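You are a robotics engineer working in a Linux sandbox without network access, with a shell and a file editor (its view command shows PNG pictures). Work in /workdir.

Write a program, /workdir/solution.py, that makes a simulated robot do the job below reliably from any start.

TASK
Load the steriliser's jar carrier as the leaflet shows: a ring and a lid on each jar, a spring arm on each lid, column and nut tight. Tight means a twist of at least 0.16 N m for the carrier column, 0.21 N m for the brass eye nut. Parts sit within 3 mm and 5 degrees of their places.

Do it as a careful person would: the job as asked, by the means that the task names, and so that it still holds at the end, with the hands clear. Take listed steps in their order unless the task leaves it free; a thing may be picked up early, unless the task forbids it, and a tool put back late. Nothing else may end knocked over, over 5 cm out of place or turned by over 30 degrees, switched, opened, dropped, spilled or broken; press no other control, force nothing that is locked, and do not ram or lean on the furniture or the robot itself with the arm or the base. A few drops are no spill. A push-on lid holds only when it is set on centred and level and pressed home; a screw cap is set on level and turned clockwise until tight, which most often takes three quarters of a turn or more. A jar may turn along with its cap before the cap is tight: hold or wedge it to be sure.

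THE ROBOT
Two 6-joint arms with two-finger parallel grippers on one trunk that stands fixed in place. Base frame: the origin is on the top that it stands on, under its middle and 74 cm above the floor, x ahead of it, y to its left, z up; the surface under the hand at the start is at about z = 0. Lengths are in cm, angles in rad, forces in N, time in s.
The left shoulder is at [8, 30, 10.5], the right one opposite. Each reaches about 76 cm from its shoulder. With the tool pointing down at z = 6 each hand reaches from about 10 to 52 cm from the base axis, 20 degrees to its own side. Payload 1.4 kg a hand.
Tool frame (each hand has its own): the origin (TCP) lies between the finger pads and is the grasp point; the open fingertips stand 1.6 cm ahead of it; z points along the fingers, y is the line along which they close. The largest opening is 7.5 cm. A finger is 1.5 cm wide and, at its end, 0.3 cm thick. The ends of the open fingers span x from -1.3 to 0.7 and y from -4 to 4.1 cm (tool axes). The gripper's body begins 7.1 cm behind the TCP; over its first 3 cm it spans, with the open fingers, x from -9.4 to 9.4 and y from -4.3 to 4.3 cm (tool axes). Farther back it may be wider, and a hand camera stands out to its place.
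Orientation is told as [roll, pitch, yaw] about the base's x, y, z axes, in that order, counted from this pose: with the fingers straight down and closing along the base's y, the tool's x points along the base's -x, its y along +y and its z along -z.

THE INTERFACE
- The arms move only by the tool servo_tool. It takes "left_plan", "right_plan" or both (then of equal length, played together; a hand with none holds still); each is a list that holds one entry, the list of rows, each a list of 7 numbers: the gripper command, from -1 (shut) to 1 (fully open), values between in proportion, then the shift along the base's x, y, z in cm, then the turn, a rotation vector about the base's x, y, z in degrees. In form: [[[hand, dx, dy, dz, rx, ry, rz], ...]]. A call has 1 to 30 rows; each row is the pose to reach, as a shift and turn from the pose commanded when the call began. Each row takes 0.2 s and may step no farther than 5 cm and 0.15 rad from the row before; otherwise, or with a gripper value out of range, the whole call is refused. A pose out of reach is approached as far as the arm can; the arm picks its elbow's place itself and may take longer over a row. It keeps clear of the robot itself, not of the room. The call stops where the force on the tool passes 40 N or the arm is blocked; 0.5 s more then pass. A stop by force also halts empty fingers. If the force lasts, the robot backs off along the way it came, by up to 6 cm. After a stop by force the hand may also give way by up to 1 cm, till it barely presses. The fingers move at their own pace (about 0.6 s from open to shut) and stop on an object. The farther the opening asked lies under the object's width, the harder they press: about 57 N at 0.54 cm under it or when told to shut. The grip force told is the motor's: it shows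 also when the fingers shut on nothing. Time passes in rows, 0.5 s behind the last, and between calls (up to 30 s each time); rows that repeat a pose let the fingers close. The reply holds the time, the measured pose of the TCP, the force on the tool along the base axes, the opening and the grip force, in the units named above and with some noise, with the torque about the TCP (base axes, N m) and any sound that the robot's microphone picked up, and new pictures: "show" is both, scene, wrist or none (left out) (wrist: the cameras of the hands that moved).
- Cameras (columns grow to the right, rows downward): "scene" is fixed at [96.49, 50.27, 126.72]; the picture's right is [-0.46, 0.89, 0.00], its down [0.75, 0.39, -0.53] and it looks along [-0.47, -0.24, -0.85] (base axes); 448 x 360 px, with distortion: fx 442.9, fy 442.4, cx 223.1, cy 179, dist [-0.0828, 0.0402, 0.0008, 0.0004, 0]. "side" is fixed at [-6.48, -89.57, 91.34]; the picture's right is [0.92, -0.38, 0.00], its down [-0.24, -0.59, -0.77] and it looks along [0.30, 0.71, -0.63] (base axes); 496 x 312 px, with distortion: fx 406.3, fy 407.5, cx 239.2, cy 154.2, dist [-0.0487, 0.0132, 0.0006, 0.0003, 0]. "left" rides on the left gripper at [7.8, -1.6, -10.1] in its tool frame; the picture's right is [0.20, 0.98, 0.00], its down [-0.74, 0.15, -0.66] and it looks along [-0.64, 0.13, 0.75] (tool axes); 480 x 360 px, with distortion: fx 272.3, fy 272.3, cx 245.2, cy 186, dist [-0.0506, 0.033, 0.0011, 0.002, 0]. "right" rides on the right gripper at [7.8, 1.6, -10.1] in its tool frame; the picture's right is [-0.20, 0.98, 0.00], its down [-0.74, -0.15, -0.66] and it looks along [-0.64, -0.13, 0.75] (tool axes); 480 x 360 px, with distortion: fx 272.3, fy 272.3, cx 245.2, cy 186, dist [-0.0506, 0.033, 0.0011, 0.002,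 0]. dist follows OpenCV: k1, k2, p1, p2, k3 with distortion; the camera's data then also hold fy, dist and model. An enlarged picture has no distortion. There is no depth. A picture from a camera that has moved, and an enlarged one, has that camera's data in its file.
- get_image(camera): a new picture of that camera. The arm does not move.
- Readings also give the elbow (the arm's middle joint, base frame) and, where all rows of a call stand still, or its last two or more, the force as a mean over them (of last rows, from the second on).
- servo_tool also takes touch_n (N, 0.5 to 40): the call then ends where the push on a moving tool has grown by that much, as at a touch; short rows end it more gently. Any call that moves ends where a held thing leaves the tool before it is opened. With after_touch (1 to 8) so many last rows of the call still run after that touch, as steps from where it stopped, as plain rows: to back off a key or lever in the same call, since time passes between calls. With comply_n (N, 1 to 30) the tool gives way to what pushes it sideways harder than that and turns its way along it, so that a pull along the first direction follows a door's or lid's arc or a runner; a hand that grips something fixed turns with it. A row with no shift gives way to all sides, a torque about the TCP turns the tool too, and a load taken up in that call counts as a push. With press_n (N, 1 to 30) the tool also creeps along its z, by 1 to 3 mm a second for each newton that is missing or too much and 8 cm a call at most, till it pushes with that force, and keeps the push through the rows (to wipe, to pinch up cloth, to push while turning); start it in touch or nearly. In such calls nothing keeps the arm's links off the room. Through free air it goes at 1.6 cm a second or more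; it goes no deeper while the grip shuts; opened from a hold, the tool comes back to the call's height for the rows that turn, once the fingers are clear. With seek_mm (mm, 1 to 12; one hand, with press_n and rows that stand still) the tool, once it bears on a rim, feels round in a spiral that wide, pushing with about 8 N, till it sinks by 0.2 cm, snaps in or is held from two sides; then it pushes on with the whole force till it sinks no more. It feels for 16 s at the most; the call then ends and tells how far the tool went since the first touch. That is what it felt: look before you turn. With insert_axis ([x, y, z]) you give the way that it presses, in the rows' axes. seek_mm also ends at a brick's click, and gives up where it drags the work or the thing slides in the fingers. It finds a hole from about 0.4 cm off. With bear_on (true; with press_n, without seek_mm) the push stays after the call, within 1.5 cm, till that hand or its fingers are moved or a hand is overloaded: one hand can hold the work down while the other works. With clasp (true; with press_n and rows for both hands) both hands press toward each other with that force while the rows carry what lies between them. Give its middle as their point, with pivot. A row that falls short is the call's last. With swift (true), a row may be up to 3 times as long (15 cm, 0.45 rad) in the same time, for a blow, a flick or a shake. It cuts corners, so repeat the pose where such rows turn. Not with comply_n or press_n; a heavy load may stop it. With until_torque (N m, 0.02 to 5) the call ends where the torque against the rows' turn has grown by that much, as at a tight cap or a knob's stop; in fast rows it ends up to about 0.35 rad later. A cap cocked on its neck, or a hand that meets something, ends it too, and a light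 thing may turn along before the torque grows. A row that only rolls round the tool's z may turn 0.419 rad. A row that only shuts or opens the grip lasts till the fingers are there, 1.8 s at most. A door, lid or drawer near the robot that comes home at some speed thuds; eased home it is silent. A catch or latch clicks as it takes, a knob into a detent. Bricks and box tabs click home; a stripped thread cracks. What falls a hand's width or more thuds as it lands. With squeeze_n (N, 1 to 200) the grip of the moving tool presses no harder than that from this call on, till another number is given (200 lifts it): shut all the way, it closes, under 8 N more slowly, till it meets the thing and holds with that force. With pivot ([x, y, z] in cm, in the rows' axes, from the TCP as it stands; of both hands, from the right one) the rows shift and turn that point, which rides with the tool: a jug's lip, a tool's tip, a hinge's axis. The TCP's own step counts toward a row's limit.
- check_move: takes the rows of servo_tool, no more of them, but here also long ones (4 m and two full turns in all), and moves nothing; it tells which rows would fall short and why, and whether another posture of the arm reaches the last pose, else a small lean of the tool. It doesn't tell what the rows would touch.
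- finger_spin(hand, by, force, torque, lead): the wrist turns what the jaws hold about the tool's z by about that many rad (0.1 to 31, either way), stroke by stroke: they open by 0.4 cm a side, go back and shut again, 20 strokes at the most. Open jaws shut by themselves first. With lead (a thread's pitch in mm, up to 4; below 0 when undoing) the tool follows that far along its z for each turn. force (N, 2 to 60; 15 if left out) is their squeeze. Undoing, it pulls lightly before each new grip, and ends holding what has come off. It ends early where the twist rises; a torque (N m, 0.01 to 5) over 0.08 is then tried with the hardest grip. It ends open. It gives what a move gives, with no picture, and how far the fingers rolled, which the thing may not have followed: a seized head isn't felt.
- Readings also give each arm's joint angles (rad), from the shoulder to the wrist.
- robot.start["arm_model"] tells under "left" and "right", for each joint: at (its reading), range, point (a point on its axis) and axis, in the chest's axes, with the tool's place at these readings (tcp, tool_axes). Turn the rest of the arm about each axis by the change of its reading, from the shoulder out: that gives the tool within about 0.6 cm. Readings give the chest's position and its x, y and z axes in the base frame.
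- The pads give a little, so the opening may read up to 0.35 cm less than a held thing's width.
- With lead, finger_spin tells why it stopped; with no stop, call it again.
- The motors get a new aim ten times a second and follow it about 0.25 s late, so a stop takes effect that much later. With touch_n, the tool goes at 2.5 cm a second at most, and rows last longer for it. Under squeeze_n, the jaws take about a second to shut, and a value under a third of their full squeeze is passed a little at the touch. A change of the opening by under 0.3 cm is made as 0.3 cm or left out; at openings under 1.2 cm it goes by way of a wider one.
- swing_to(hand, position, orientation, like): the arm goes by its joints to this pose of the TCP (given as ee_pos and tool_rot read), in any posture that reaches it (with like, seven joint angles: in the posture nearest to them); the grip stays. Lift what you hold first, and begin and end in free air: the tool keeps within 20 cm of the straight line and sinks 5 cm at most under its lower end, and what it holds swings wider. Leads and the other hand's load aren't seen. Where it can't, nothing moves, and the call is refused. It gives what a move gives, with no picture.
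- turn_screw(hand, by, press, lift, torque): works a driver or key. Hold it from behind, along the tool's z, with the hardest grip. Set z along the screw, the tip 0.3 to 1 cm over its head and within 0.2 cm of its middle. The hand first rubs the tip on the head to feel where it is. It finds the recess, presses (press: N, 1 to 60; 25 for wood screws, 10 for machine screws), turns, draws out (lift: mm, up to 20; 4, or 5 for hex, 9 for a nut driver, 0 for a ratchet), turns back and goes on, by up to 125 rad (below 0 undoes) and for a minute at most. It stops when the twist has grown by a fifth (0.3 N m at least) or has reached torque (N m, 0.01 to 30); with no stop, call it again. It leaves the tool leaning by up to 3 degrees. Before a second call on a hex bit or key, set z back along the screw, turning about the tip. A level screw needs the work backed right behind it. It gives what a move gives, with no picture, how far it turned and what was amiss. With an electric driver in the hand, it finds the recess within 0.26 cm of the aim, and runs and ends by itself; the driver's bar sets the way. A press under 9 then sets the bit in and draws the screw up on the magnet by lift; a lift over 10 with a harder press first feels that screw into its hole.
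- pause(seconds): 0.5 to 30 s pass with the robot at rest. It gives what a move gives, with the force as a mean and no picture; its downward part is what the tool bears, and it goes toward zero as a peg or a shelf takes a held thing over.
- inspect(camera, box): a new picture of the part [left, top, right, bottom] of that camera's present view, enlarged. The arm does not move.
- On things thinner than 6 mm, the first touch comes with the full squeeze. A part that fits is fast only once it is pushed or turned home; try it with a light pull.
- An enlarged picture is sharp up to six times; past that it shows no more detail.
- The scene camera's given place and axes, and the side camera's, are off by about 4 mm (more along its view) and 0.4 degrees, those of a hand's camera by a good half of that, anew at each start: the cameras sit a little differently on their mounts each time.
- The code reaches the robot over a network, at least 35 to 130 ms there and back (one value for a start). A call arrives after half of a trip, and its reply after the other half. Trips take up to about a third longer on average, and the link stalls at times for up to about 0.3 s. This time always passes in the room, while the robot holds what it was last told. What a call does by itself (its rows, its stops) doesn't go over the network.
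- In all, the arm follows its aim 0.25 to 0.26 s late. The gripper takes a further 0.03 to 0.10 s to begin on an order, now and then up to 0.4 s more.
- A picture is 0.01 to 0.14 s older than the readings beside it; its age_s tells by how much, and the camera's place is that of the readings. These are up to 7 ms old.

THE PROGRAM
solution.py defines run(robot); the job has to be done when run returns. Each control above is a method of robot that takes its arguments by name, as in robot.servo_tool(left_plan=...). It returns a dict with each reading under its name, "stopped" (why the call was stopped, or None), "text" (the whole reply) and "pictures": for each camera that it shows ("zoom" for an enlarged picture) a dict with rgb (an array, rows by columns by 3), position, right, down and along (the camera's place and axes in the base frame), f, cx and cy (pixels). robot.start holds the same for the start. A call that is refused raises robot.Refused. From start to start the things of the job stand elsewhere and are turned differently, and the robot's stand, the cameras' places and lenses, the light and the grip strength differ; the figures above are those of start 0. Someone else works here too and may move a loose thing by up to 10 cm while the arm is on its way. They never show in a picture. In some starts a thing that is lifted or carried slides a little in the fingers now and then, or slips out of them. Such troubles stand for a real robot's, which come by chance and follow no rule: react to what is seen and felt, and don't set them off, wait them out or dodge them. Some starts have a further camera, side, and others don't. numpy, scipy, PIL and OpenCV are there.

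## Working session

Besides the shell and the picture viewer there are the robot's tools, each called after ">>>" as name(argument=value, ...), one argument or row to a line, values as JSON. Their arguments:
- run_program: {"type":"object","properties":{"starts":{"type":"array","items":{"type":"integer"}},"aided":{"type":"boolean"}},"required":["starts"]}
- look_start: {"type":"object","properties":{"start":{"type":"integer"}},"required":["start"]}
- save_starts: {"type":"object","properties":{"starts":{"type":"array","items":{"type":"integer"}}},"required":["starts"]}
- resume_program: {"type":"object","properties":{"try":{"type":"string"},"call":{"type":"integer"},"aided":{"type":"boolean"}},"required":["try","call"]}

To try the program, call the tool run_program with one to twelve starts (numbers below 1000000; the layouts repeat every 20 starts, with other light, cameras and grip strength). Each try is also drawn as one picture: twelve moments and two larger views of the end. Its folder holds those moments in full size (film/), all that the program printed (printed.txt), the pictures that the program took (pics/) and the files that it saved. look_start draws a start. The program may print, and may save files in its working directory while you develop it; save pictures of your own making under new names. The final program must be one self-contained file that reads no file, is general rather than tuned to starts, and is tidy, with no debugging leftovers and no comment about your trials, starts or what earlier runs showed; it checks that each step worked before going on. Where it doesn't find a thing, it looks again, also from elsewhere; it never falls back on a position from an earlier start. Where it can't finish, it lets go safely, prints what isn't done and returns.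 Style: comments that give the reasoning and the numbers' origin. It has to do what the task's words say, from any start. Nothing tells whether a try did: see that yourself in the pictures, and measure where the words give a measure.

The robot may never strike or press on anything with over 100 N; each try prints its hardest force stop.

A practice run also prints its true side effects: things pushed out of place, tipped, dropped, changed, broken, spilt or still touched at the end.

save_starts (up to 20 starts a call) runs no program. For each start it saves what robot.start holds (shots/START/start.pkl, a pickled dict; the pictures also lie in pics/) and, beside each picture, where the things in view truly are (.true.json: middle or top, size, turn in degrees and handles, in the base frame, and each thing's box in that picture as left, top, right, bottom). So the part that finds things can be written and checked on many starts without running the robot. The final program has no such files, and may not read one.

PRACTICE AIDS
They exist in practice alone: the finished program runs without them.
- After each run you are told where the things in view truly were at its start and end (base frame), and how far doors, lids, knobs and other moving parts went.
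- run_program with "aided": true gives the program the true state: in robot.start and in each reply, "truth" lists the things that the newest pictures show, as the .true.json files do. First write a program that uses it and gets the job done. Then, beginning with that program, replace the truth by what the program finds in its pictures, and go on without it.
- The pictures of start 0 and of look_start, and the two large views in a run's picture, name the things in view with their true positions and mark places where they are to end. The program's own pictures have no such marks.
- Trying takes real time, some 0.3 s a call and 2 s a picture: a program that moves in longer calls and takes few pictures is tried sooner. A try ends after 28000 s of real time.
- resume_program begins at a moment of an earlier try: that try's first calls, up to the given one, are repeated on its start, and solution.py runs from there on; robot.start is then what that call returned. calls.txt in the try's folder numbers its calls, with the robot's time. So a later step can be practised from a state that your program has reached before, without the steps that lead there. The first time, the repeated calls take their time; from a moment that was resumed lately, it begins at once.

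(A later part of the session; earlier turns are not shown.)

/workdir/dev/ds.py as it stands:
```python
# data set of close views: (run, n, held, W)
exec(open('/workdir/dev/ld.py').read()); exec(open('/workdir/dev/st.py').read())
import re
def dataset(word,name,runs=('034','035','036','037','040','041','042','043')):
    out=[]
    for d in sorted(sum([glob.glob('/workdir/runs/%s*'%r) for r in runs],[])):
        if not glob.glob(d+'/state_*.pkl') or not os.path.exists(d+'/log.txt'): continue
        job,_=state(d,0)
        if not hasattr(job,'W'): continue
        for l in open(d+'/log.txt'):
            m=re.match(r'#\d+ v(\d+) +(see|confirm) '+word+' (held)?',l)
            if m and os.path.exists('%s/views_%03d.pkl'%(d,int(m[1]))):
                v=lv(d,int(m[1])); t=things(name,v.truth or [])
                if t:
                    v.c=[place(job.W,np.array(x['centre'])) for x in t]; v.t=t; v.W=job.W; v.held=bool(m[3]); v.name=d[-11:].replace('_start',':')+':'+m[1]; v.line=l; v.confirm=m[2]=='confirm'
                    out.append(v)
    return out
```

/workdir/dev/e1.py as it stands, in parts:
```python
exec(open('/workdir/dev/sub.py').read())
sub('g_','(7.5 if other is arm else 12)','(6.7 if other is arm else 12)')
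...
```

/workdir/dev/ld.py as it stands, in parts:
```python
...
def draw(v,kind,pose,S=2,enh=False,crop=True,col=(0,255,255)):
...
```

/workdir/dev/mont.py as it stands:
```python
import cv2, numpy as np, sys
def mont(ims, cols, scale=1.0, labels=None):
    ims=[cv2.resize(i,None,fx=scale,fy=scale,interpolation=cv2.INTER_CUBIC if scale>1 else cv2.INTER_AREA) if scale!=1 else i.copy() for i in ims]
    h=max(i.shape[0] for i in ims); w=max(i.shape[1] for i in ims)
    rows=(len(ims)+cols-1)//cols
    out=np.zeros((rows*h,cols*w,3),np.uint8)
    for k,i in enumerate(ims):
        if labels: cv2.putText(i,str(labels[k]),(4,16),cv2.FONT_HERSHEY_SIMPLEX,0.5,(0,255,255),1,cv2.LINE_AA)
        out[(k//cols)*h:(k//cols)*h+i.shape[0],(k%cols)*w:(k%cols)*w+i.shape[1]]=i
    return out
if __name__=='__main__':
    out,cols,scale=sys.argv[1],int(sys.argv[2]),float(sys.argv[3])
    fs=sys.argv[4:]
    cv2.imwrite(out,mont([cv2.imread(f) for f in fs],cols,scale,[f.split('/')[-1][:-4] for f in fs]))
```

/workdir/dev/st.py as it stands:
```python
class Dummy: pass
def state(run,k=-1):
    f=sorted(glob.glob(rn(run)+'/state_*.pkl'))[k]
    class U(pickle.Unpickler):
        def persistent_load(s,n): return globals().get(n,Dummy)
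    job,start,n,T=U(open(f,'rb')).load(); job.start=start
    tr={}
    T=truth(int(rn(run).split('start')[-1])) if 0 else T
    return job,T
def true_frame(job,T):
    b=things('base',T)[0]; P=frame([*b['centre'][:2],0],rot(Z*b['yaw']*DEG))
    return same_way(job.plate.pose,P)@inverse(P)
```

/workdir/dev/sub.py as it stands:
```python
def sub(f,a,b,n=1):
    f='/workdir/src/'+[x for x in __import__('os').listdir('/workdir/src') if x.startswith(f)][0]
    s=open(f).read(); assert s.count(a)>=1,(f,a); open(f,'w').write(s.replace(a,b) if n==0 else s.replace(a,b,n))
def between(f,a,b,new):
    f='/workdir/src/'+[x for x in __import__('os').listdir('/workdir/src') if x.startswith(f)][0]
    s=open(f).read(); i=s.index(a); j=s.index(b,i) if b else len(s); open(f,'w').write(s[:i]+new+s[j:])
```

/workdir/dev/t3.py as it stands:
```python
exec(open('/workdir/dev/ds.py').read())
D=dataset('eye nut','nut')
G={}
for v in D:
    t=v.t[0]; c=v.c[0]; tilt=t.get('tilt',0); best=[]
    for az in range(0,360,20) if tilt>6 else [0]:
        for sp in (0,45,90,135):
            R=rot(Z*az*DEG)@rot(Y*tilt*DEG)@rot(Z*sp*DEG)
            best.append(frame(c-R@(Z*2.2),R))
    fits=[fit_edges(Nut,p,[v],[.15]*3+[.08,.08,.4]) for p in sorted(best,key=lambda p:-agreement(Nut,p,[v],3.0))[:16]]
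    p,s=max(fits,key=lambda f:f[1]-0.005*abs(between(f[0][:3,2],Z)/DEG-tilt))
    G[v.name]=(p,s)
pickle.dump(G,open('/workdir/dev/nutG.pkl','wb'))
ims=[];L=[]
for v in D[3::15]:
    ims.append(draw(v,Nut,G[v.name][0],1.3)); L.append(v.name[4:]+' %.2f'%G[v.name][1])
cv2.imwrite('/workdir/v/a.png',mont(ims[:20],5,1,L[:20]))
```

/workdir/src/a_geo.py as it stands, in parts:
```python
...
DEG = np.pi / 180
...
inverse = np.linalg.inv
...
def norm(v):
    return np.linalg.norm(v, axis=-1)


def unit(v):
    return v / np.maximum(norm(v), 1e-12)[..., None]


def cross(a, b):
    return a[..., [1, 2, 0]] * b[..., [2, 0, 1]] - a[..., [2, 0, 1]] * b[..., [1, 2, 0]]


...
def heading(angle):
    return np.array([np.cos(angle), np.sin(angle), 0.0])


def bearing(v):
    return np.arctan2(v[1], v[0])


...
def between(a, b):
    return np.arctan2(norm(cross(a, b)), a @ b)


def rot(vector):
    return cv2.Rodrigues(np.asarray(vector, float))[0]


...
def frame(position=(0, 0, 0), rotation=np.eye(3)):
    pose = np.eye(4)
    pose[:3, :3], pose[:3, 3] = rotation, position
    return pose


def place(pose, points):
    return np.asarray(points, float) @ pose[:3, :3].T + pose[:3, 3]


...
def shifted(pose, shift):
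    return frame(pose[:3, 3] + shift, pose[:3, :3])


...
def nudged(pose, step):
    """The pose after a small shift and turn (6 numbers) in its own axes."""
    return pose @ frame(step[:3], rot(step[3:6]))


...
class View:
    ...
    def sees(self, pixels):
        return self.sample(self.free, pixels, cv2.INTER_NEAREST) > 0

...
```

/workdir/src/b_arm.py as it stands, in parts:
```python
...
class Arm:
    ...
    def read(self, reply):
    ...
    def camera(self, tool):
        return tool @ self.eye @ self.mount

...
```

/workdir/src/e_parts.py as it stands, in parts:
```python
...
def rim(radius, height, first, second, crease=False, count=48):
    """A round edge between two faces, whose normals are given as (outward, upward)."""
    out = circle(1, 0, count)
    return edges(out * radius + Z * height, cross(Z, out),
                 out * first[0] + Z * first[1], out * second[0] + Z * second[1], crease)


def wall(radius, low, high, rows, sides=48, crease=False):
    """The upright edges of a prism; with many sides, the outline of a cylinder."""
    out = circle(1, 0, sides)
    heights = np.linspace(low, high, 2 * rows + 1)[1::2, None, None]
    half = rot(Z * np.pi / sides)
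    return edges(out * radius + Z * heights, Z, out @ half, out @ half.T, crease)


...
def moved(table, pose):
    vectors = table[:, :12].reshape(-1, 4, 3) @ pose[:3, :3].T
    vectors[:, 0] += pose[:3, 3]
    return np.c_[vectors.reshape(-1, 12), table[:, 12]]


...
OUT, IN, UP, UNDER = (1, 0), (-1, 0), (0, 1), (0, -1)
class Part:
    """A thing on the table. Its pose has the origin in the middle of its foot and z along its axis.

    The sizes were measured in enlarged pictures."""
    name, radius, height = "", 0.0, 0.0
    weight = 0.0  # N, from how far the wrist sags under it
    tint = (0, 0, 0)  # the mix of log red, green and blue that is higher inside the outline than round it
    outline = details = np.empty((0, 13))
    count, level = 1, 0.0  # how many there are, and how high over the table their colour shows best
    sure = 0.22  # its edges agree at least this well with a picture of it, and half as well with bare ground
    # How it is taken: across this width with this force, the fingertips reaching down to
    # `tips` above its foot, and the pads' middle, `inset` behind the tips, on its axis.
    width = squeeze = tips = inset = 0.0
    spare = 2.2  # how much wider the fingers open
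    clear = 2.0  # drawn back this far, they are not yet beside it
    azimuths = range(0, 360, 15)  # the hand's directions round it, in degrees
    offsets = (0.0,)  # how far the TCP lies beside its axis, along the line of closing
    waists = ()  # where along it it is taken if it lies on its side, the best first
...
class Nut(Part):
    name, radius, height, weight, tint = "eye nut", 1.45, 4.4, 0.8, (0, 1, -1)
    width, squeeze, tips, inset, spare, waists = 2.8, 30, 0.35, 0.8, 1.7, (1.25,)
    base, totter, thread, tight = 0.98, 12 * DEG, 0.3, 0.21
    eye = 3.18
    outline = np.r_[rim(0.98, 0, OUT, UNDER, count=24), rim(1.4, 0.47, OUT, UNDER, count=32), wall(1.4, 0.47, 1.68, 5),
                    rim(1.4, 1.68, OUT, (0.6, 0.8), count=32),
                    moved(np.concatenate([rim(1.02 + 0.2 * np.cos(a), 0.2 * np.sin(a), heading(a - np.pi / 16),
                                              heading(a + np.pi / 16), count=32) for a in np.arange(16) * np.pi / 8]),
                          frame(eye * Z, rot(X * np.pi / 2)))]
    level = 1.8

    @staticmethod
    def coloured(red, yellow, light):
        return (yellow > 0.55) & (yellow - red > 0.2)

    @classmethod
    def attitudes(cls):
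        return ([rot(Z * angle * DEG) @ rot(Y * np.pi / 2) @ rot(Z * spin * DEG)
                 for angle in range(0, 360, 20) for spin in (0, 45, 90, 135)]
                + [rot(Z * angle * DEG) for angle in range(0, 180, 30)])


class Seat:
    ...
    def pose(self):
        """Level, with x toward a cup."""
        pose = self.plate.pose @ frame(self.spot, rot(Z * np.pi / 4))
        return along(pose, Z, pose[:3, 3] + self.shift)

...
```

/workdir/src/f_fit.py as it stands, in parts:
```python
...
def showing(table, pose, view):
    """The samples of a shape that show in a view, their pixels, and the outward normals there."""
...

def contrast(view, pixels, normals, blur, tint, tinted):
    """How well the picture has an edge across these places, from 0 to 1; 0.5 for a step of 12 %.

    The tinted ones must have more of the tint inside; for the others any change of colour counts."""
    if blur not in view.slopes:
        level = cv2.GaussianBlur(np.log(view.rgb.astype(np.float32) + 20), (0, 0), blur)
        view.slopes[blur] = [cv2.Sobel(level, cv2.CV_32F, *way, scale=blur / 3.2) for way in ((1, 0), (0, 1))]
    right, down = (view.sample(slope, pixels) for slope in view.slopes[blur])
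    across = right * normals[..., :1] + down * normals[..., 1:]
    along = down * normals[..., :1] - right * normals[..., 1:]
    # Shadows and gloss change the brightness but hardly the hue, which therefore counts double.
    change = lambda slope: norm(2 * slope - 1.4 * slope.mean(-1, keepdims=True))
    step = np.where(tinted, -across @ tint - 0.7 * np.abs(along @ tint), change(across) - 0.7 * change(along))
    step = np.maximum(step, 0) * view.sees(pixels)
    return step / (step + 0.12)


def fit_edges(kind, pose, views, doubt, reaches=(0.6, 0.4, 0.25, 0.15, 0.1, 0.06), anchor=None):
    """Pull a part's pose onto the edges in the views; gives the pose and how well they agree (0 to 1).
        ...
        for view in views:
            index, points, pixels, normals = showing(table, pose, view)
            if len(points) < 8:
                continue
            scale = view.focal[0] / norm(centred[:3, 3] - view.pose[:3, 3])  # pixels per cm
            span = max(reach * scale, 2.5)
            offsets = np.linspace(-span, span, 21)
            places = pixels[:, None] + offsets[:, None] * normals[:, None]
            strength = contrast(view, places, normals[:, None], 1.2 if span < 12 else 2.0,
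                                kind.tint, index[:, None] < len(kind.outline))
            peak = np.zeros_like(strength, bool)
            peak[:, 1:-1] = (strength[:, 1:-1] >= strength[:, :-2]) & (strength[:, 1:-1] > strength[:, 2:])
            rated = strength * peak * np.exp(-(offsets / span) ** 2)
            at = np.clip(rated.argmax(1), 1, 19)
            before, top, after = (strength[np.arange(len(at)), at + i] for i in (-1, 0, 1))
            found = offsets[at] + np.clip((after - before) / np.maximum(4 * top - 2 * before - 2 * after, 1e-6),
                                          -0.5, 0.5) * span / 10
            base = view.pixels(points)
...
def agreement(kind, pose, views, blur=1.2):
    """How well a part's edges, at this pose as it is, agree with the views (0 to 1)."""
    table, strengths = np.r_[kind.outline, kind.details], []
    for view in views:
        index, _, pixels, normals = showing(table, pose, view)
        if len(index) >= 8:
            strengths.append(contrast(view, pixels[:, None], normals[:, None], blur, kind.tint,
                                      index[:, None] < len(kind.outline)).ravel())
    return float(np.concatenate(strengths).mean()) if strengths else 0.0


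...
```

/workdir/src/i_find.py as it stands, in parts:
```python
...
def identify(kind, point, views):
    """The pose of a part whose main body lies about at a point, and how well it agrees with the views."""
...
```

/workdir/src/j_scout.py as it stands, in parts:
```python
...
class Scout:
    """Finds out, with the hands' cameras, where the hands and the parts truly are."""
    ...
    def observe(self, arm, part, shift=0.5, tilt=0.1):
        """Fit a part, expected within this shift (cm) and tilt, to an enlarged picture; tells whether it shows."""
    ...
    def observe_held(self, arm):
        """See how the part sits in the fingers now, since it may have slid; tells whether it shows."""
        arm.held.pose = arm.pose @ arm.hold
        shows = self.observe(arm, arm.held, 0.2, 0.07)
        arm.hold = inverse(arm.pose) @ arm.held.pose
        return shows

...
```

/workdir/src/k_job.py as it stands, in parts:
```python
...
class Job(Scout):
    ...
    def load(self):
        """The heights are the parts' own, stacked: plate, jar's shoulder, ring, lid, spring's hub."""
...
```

View /workdir/v/a.png

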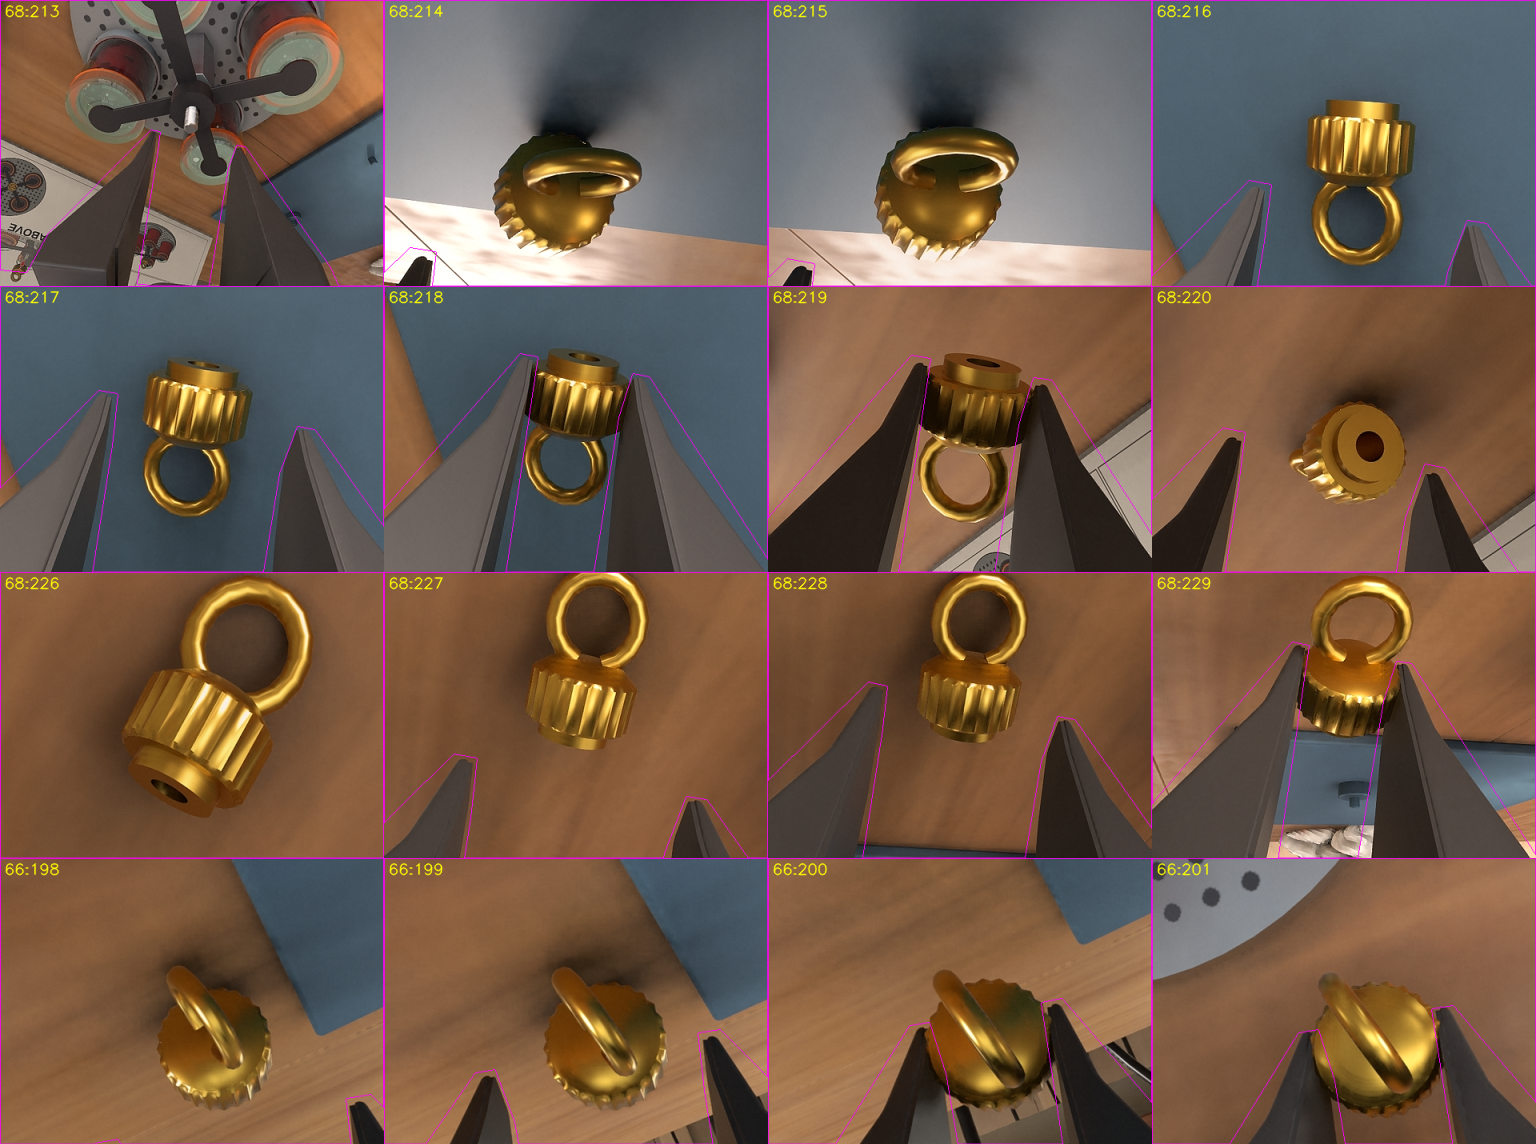

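```bash
uptime; ps aux --sort=-%cpu | head -5; free -m
```

```text
 01:28:36 up  8:03,  0 users,  load average: 3.41, 2.58, 1.55
USER       PID %CPU %MEM    VSZ   RSS TTY      STAT START   TIME COMMAND
agent     9838 11.1  0.0   7696  2704 ?        S    01:28   0:00 head -5
agent     9837 10.0  0.0   7112  3932 ?        R    01:28   0:00 ps aux --sort=-%cpu
root        51  1.4  0.0      0     0 ?        R    Dec27   7:14 [kswapd0]
               total        used        free      shared  buff/cache   available
Mem:            3984        3891          93          13          44          93
Swap:              0           0           0
```

```bash
kill -9 9811; sleep 2; cd /workdir; sed -i 's/    G\[v.name\]=(p,s)/    G[v.name]=(p,s); v.slopes={}/' dev/t3.py; ulimit -v 3500000; time timeout 400 python3 dev/t3.py
```

```text
real	0m36.162s
user	0m34.725s
sys	0m1.223s
```

View /workdir/v/a.png

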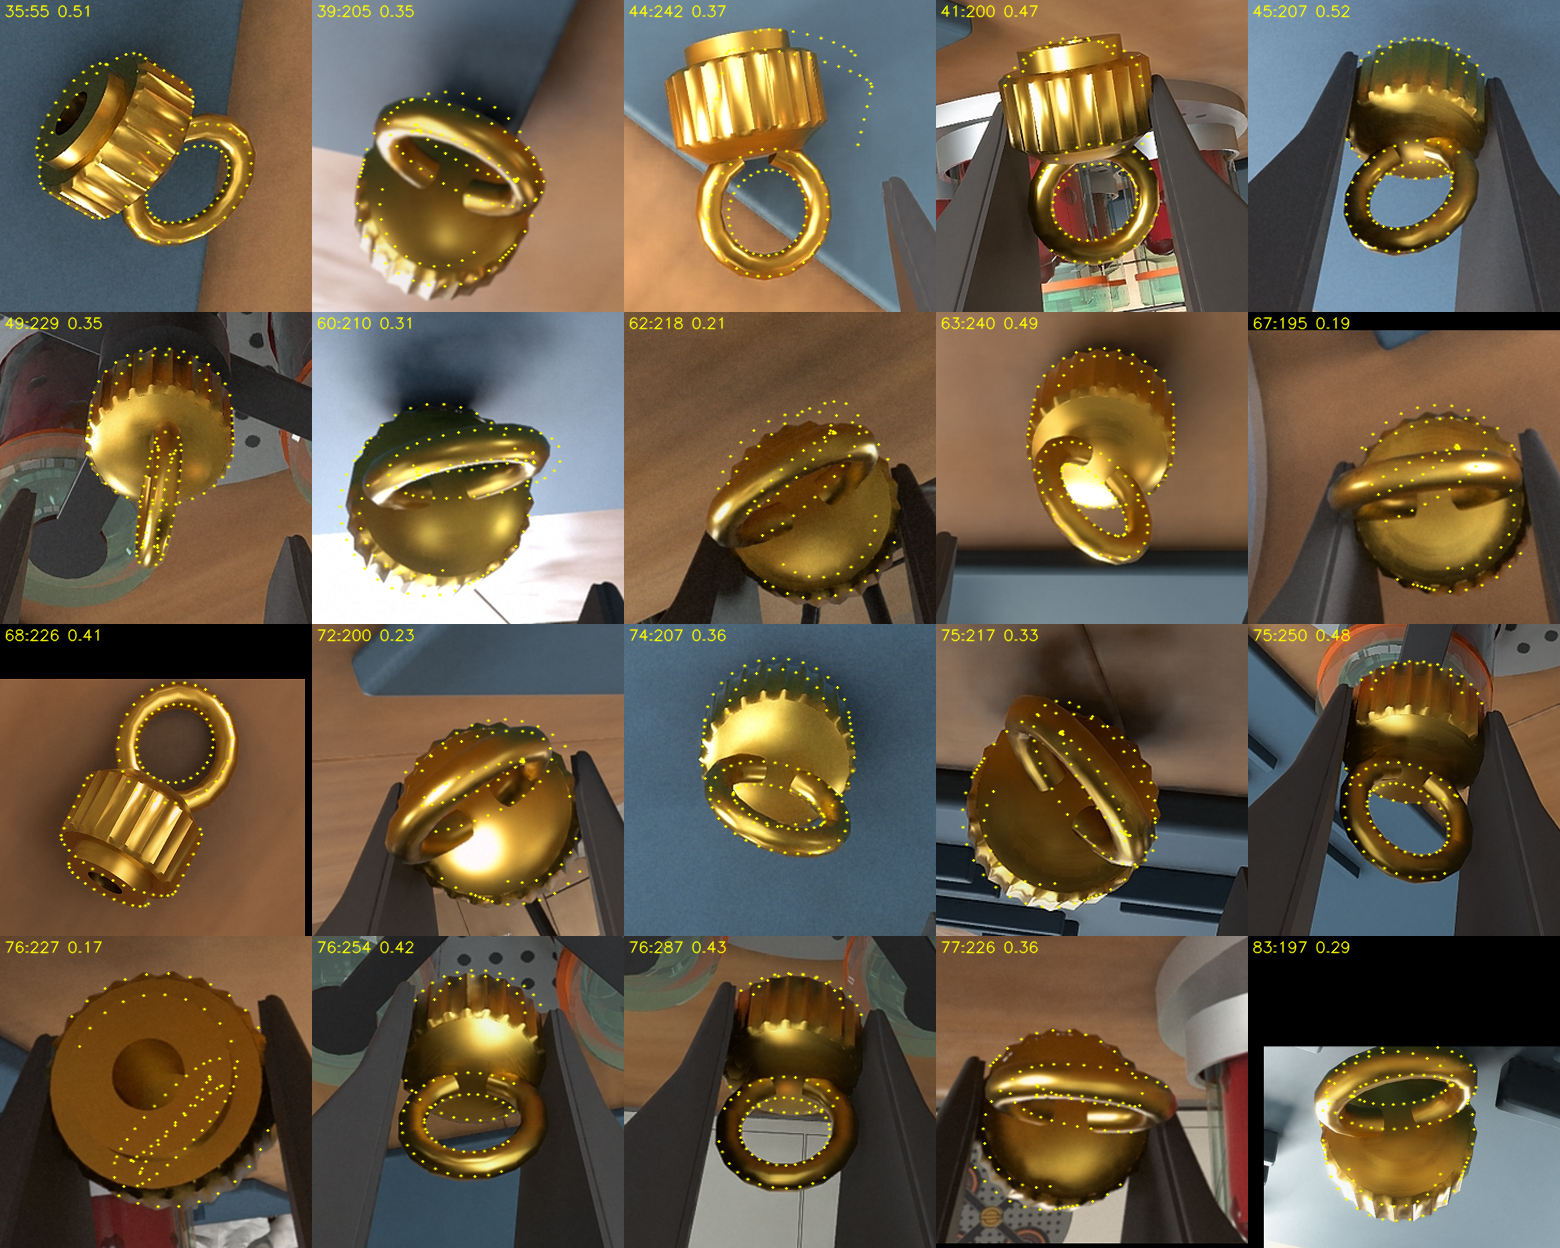

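```bash
cd /workdir; cat > dev/t4.py <<'E'
exec(open('/workdir/dev/ds.py').read())
D=dataset('eye nut','nut'); G=pickle.load(open('/workdir/dev/nutG.pkl','rb'))
class A:
    def look(s,p): return s.v
rng=np.random.default_rng(1); a=A(); sc=Scout.__new__(Scout)
mode=sys.argv[1]; R=[]
for v in D:
    t=v.t[0]; c=v.c[0]; tilt=t.get('tilt',0); g=G[v.name][0]; a.v=v
    if norm(Nut(g).middle-c)>0.7: continue
    g=shifted(g,(c-Nut(g).middle)*0.5)
    sight=unit(c-v.pose[:3,3]); cls='stand' if tilt<30 else 'end' if abs(sight@g[:3,2])>0.8 else 'side'
    if mode=='track':
        mid=frame(2.2*Z); p=Nut(nudged(g@mid,rng.normal(size=6)*[.12,.12,.12,.03,.03,.1])@inverse(mid))
        if v.held:
            a.held=p; a.pose=v.tool; a.hold=inverse(v.tool)@p.pose; sc.observe=lambda *k,**kw:Scout.observe(sc,*k,**kw); ok=Scout.observe_held(sc,a)
        else: a.held=None; ok=Scout.observe(sc,a,p)
    else:
        if v.held or tilt<30 and c[2]>4 or (len(R)%2 and 0): continue
        p=Nut(identify(Nut,Nut(g).bulk+rng.normal(size=3)*.4,[v])[0]); ok=True
    s=agreement(Nut,p.pose,[v]); v.slopes={}
    R.append((cls,v.held,ok,s,norm(p.middle-c),abs(between(p.axis,Z)/DEG-tilt),between(p.axis,g[:3,2])/DEG,v.name))
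for cls in('stand','side','end'):
  for held in(False,True):
    r=np.array([x[2:7] for x in R if x[0]==cls and x[1]==held],float)
    if len(r): print(cls,held,len(r),'ok %.2f'%r[:,0].mean(),'score',np.percentile(r[:,1],[0,10,50]),'pos',np.percentile(r[:,2],[50,90,100]),'tilt',np.percentile(r[:,3],[50,90,100]).round(1),'axis',np.percentile(r[:,4],[50,90,100]).round(1))
print([(x[7],round(x[3],2),round(x[4],1),round(x[5])) for x in R if x[4]>0.7 or x[5]>9])
E
ulimit -v 3000000; (timeout 500 python3 dev/t4.py track > /tmp/o1 &  timeout 500 python3 dev/t4.py glob > /tmp/o2; wait); cat /tmp/o1 /tmp/o2; grep -n "showing(" src/*.py dev/ld.py
```

```text
stand False 73 ok 1.00 score [0.28 0.34 0.41] pos [0.17 0.26 0.36] tilt [1.6 3.4 7.8] axis [0.7 2.  7.5]
stand True 103 ok 1.00 score [0.23 0.32 0.43] pos [0.13 0.45 0.79] tilt [1.3 3.8 9. ] axis [ 1.4  4.8 12.2]
side False 64 ok 0.98 score [0.   0.4  0.46] pos [0.26 0.6  1.36] tilt [ 1.4  4.1 16.7] axis [ 1.6  9.3 28.3]
side True 15 ok 1.00 score [0.28 0.34 0.46] pos [0.29 0.96 1.57] tilt [ 2.5  7.3 14.5] axis [ 3.2  9.2 14.9]
end False 36 ok 1.00 score [0.23 0.26 0.32] pos [0.26 0.38 0.78] tilt [1.6 4.1 9.7] axis [ 2.8  6.6 13.3]
end True 15 ok 1.00 score [0.16 0.23 0.3 ] pos [0.32 0.6  0.88] tilt [ 1.9  8.5 11.2] axis [ 4.5 10.9 17.6]
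[('035:38:197', 0.24, np.float64(0.9), 2), ('035:44:244', 0.51, np.float64(0.9), 2), ('037:50:56', 0.4, np.float64(1.4), 2), ('037:51:198', 0.44, np.float64(1.4), 7), ('037:51:199', 0.51, np.float64(1.0), 17), ('037:51:200', 0.46, np.float64(1.0), 5), ('037:60:213', 0.23, np.float64(0.2), 9), ('037:62:216', 0.28, np.float64(0.8), 10), ('040:66:200', 0.26, np.float64(0.4), 11), ('040:67:194', 0.36, np.float64(0.3), 10), ('040:68:227', 0.48, np.float64(0.8), 11), ('040:70:56', 0.43, np.float64(0.4), 17), ('040:70:201', 0.41, np.float64(1.6), 9), ('040:76:236', 0.46, np.float64(0.8), 4), ('040:76:251', 0.47, np.float64(0.7), 4), ('040:83:208', 0.36, np.float64(0.9), 1), ('040:83:212', 0.48, np.float64(0.5), 15)]
stand False 57 ok 1.00 score [0.16 0.33 0.43] pos [0.21 0.67 1.69] tilt [ 1.9  7.6 91.5] axis [ 1.2  7.9 90. ]
side False 64 ok 1.00 score [0.   0.36 0.46] pos [0.38 1.1  1.79] tilt [ 1.8  7.6 90. ] axis [ 7.  40.2 94.3]
end False 36 ok 1.00 score [0.2  0.24 0.31] pos [0.36 0.69 0.79] tilt [ 2.  13.5 86.2] axis [ 7.  22.3 89.4]
[('034:32:57', 0.39, np.float64(1.0), 3), ('034:37:49', 0.35, np.float64(1.1), 2), ('035:38:196', 0.2, np.float64(0.8), 4), ('037:41:57', 0.38, np.float64(1.3), 0), ('037:41:198', 0.46, np.float64(1.2), 1), ('037:41:203', 0.51, np.float64(1.5), 88), ('037:45:201', 0.55, np.float64(1.8), 4), ('037:45:206', 0.5, np.float64(1.6), 88), ('037:46:57', 0.15, np.float64(1.0), 0), ('037:50:56', 0.42, np.float64(0.8), 1), ('037:51:199', 0.52, np.float64(1.5), 0), ('037:60:215', 0.46, np.float64(0.8), 2), ('037:62:214', 0.28, np.float64(0.4), 11), ('037:62:216', 0.28, np.float64(0.7), 10), ('037:62:217', 0.23, np.float64(0.4), 10), ('037:62:220', 0.16, np.float64(1.1), 92), ('040:68:220', 0.28, np.float64(0.6), 18), ('040:68:226', 0.33, np.float64(1.3),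 28), ('040:68:227', 0.48, np.float64(0.8), 11), ('040:68:228', 0.45, np.float64(0.7), 14), ('040:68:237', 0.0, np.float64(0.4), 90), ('040:70:56', 0.43, np.float64(1.0), 1), ('040:72:57', 0.39, np.float64(1.0), 9), ('040:72:202', 0.24, np.float64(0.2), 10), ('040:74:52', 0.46, np.float64(1.2), 1), ('040:74:202', 0.4, np.float64(0.8), 6), ('040:76:57', 0.36, np.float64(0.5), 31), ('040:76:224', 0.26, np.float64(0.6), 16), ('040:76:225', 0.22, np.float64(0.4), 19), ('040:76:228', 0.2, np.float64(0.7), 86), ('040:76:235', 0.44, np.float64(0.7), 2), ('040:76:271', 0.48, np.float64(1.7), 87)]
src/f_fit.py:5:def showing(table, pose, view):
src/f_fit.py:49:            index, points, pixels, normals = showing(table, pose, view)
src/f_fit.py:92:        index, _, pixels, normals = showing(table, pose, view)
dev/ld.py:33:    for p in showing(sh,pose,v)[2]: cv2.circle(im,tuple((16*(M@np.r_[p,1])).round().astype(int)),int(10*S),col,-1,cv2.LINE_AA,4)
```

```bash
cd /workdir; cat > /tmp/e.py <<'E'
exec(open('/workdir/dev/sub.py').read())
between('f_','def showing(','def contrast(','''def showing(kind, table, pose, view):
    """The samples of a part's shape that show in a view: whether the ground lies beyond them,
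    their places, their pixels, and the outward normals there."""
    ray = place(inverse(pose), view.pose[:3, 3]) - table[:, :3]
    first, second = np.sum(table[:, 6:9] * ray, 1) > 0, np.sum(table[:, 9:12] * ray, 1) > 0
    # Where each line of sight enters and leaves the part's solid core, counted from the sample toward the camera.
    radius, *ends = kind.core
    square, mixed = np.sum(ray[:, :2] ** 2, 1), np.sum(ray[:, :2] * table[:, :2], 1)
    half = np.sqrt(np.maximum(mixed ** 2 - square * (np.sum(table[:, :2] ** 2, 1) - radius ** 2), 0))
    low, high = np.sort((ends - table[:, 2:3]) / ray[:, 2:], 1).T
    enters, leaves = np.maximum((-mixed - half) / square, low), np.minimum((half - mixed) / square, high)
    index = np.nonzero(((first != second) | (first & second & (table[:, 12] > 0))) & (leaves <= np.maximum(enters, 0)))[0]
    table, tinted = moved(table[index], pose), (index < len(kind.outline)) & (leaves <= enters)[index]
    pixels = view.pixels(table[:, :3])
    across = cross(table[:, 3:6], view.pose[:3, 3] - table[:, :3])
    across *= np.where(np.sum(across * (table[:, 6:9] + table[:, 9:12]), 1) < 0, -1, 1)[:, None]
    normals = unit((across @ view.pose[:3, :3])[:, :2])
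    free = view.sees(pixels) if len(index) else []
    return tinted[free, None], table[free, :3], pixels[free], normals[free]


''')
sub('f_','index, points, pixels, normals = showing(table, pose, view)','tinted, points, pixels, normals = showing(kind, table, pose, view)')
sub('f_','''1.2 if span < 12 else 2.0,
                                kind.tint, index[:, None] < len(kind.outline))''','1.2 if span < 12 else 2.0, kind.tint, tinted)')
sub('f_','''index, _, pixels, normals = showing(table, pose, view)
        if len(index) >= 8:''','''tinted, _, pixels, normals = showing(kind, table, pose, view)
        if len(pixels) >= 8:''')
sub('f_','''blur, kind.tint,
                                      index[:, None] < len(kind.outline)).ravel())''','blur, kind.tint, tinted).ravel())')
sub('e_','''    outline = details = np.empty((0, 13))
''','''    outline = details = np.empty((0, 13))
    core = (0, 0, 0)  # a cylinder (radius, from, to) inside it that may hide its own edges
''')
sub('e_','''    eye = 3.18
''','''    eye, core = 3.18, (1.3, 0.5, 1.85)
''')
sub('e_','''                          frame(eye * Z, rot(X * np.pi / 2)))]
''','''                          frame(eye * Z, rot(X * np.pi / 2)))]
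    details = np.r_[rim(0.98, 0, UNDER, UNDER, True, 24), rim(0.33, 0, UNDER, UNDER, True, 16),
                    rim(1.36, 0.47, (-0.2, -1), (1, 0.2), True, 32), rim(1.36, 1.68, (0.6, 0.8), (1, -0.2), True, 32)]
''')
E
python3 /tmp/e.py; sed -i 's/showing(sh,pose,v)/showing(kind,sh,pose,v)/' dev/ld.py; ulimit -v 3000000;  timeout 400 python3 dev/t3.py; (timeout 500 python3 dev/t4.py track > /tmp/o1 &  timeout 500 python3 dev/t4.py glob > /tmp/o2; wait); cat /tmp/o1 /tmp/o2 | sed 's/np.float64//g'
```

```text
stand False 73 ok 1.00 score [0.45 0.49 0.54] pos [0.18 0.27 0.41] tilt [1.9 4.1 5.7] axis [1.  2.4 5.3]
stand True 103 ok 1.00 score [0.38 0.49 0.55] pos [0.14 0.36 0.55] tilt [0.9 2.7 8.1] axis [ 1.5  3.9 12.4]
side False 64 ok 0.98 score [0.   0.39 0.48] pos [0.26 0.5  0.99] tilt [1.7 3.7 5. ] axis [ 1.7  6.  23.9]
side True 15 ok 1.00 score [0.29 0.4  0.51] pos [0.27 0.44 0.82] tilt [ 1.4  4.7 13.3] axis [ 2.1 11.9 14. ]
end False 36 ok 1.00 score [0.38 0.41 0.47] pos [0.22 0.44 1.16] tilt [ 3.1  5.6 18.7] axis [ 3.6  8.6 20.6]
end True 15 ok 1.00 score [0.36 0.4  0.51] pos [0.24 0.48 0.89] tilt [ 1.5  9.7 17.5] axis [ 5.5 12.  17.1]
[('035:44:243', 0.41, (1.0), 3), ('035:44:244', 0.43, (0.3), 13), ('037:51:200', 0.45, (0.8), 5), ('037:62:218', 0.5, (0.9), 0), ('040:66:198', 0.44, (0.3), 19), ('040:66:200', 0.46, (0.3), 13), ('040:68:215', 0.45, (1.2), 7), ('040:76:226', 0.36, (0.4), 18), ('040:83:197', 0.43, (0.6), 9)]
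stand False 57 ok 1.00 score [0.46 0.5  0.56] pos [0.29 0.44 0.63] tilt [2.7 6.5 9.2] axis [2.2 6.4 8.9]
side False 64 ok 1.00 score [0.   0.37 0.5 ] pos [0.4  0.84 1.92] tilt [ 2.2 15.8 90. ] axis [  3.6  74.6 170. ]
end False 36 ok 1.00 score [0.23 0.36 0.45] pos [0.42 0.77 1.89] tilt [ 3.1 11.2 19.1] axis [  9.5  24.4 175.1]
[('035:38:196', 0.23, (1.0), 5), ('035:44:243', 0.43, (1.1), 3), ('037:45:54', 0.47, (1.5), 10), ('037:46:57', 0.24, (1.9), 89), ('037:49:57', 0.2, (0.7), 89), ('037:51:199', 0.43, (1.5), 0), ('037:62:214', 0.43, (0.5), 12), ('037:62:216', 0.37, (0.2), 11), ('037:62:217', 0.38, (1.9), 6), ('040:67:193', 0.38, (1.0), 1), ('040:68:215', 0.44, (0.8), 1), ('040:68:220', 0.41, (0.6), 18), ('040:68:226', 0.28, (1.1), 22), ('040:68:227', 0.49, (1.0), 17), ('040:68:228', 0.48, (0.7), 14), ('040:68:237', 0.0, (0.4), 90), ('040:70:56', 0.44, (0.9), 4), ('040:72:202', 0.51, (0.1), 9), ('040:75:54', 0.38, (0.4), 76), ('040:76:57', 0.3, (0.6), 16), ('040:76:224', 0.35, (0.6), 16), ('040:76:225', 0.33, (0.4), 19), ('040:76:228', 0.35, (0.7), 0), ('040:83:204', 0.5, (0.5), 10)]
```

View /workdir/v/a.png

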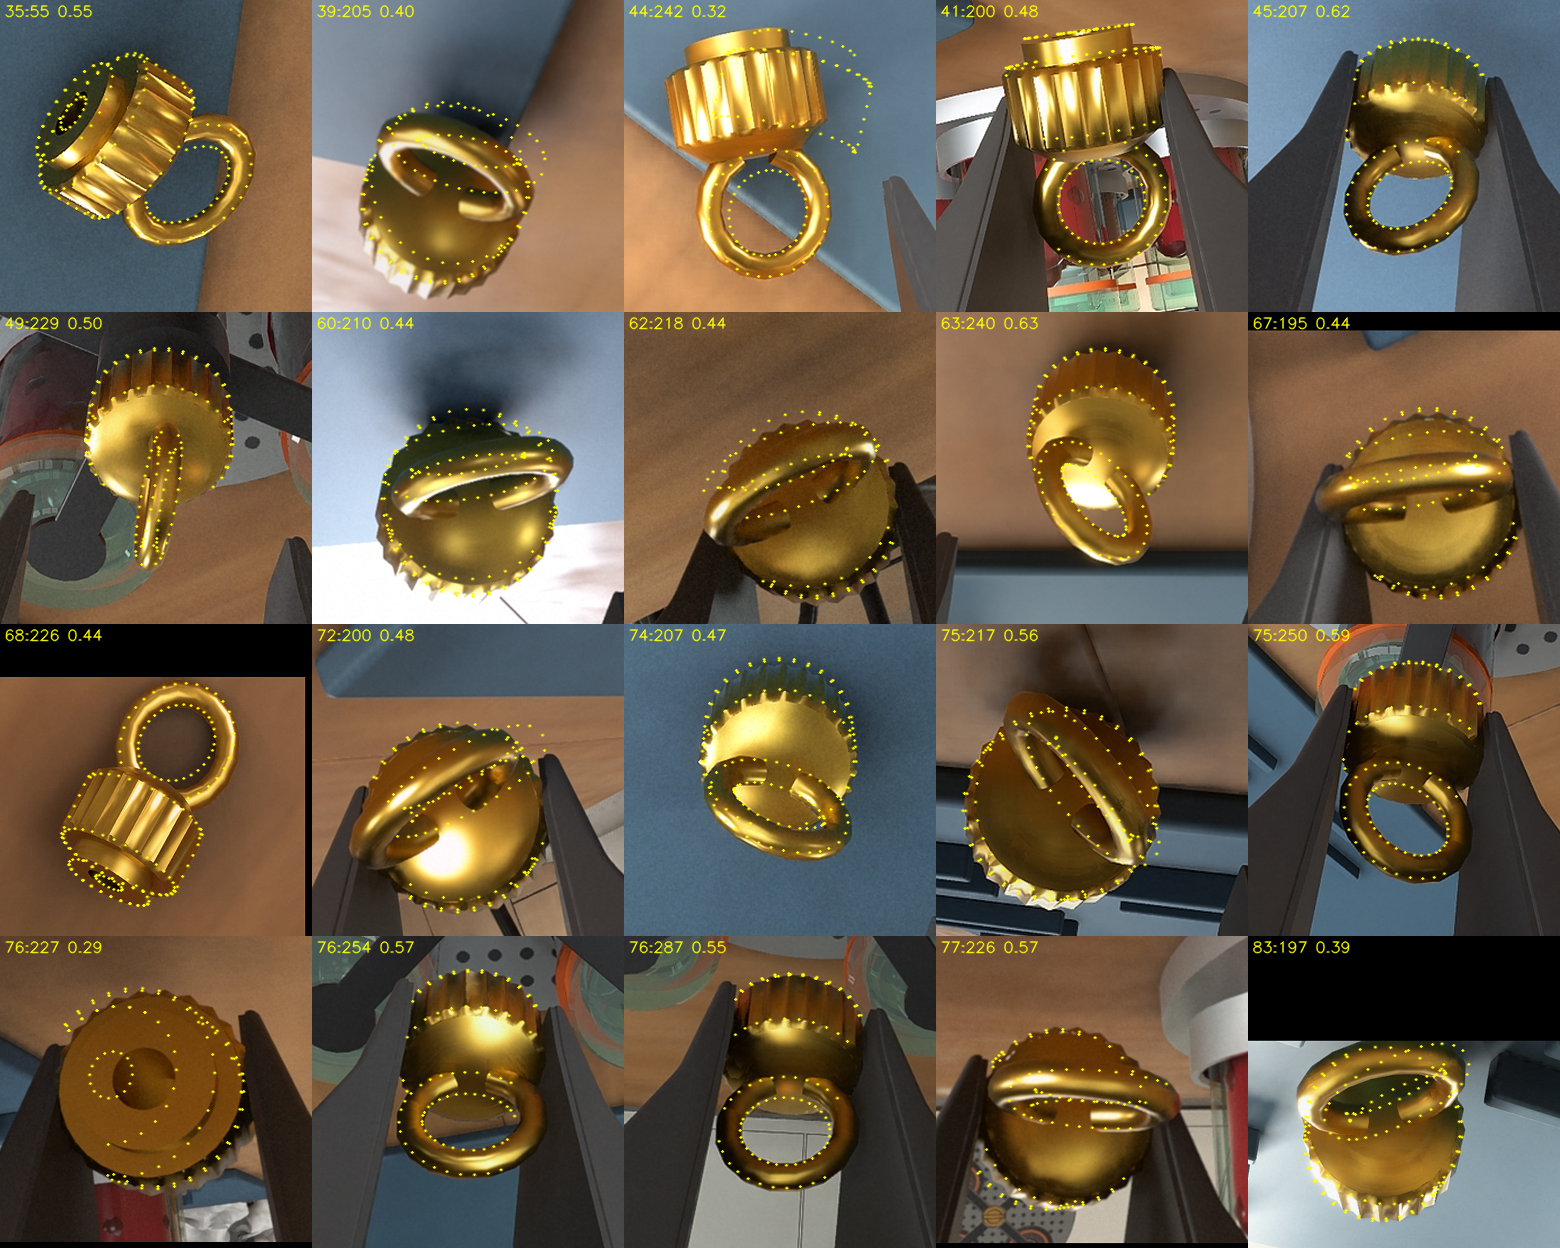

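```bash
cd /workdir; cat > dev/t3.py <<'E'
exec(open('/workdir/dev/ds.py').read())
D=dataset('eye nut','nut')
G={}
for v in D:
    t=v.t[0]; c=v.c[0]; tilt=t.get('tilt',0); best=[]
    for sp in range(0,360,8):
        R=rot(Y*tilt*DEG)@rot(Z*sp*DEG); R=v.W[:3,:3]@rot(Z*(t['yaw']*DEG-bearing(R[:,0])))@R
        best.append(frame(c-R@(Z*2.2),R))
    fits=[fit_edges(Nut,p,[v],[.2]*3+[.015,.015,.03]) for p in (best if tilt>30 else best[::4])]
    G[v.name]=max(fits,key=lambda f:f[1]); v.slopes={}
pickle.dump(G,open('/workdir/dev/nutG.pkl','wb'))
ims=[];L=[]
for v in D[3::15]:
    ims.append(draw(v,Nut,G[v.name][0],1.3)); L.append(v.name[4:]+' %.2f'%G[v.name][1])
cv2.imwrite('/workdir/v/a.png',mont(ims[:20],5,1,L[:20]))
E
cat > dev/t5.py <<'E'
exec(open('/workdir/dev/ds.py').read())
D=dataset('eye nut','nut'); G=pickle.load(open('/workdir/dev/nutG.pkl','rb'))
D=[v for i,v in enumerate(D) if G[v.name][1]>.38 and (v.t[0].get('tilt',0)>30 and i%2==0 or i%8==0)]; print(len(D))
def build(eye,R,r,kr,lo,hi,br,hr,dr):
    Nut.outline = np.r_[rim(br, 0, OUT, UNDER, count=24), rim(kr, lo, OUT, UNDER, count=32), wall(kr, lo, hi, 5), rim(kr, hi, OUT, (0.6, 0.8), count=32),
       moved(np.concatenate([rim(R + r * np.cos(a), r * np.sin(a), heading(a - np.pi / 16),heading(a + np.pi / 16), count=32) for a in np.arange(16) * np.pi / 8]),frame(eye * Z, rot(X * np.pi / 2)))]
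    Nut.details = np.r_[rim(br, 0, UNDER, UNDER, True, 24), rim(hr, 0, UNDER, UNDER, True, 16), rim(dr, lo, (-0.2, -1), (1, 0.2), True, 32), rim(dr, hi, (0.6, 0.8), (1, -0.2), True, 32)]
def f(p):
    build(*p); return np.mean([fit_edges(Nut,G[v.name][0],[v],[.1]*3+[.015,.015,.03],(0.15,0.1,0.06))[1] for v in D])
p=np.array([3.18,1.02,.2,1.4,.47,1.68,.98,.43,1.36]); b=f(p); print(b)
for st in(.04,.02,.02):
    for i in range(9):
        for s in(st,-st):
            while True:
                q=p.copy(); q[i]+=s; x=f(q)
                if x>b: p,b=q,x
                else: break
    print(p,b,flush=True)
E
ulimit -v 3000000;  timeout 300 python3 dev/t3.py; timeout 250 python3 dev/t5.py
```

```text
85
0.507692798612475
[3.14 1.06 0.24 1.4  0.47 1.72 0.98 0.43 1.4 ] 0.5487084511280403
[3.12 1.08 0.24 1.4  0.49 1.7  0.96 0.43 1.4 ] 0.5576567840179221
[3.12 1.08 0.24 1.4  0.49 1.7  0.96 0.43 1.4 ] 0.5576567840179221
```

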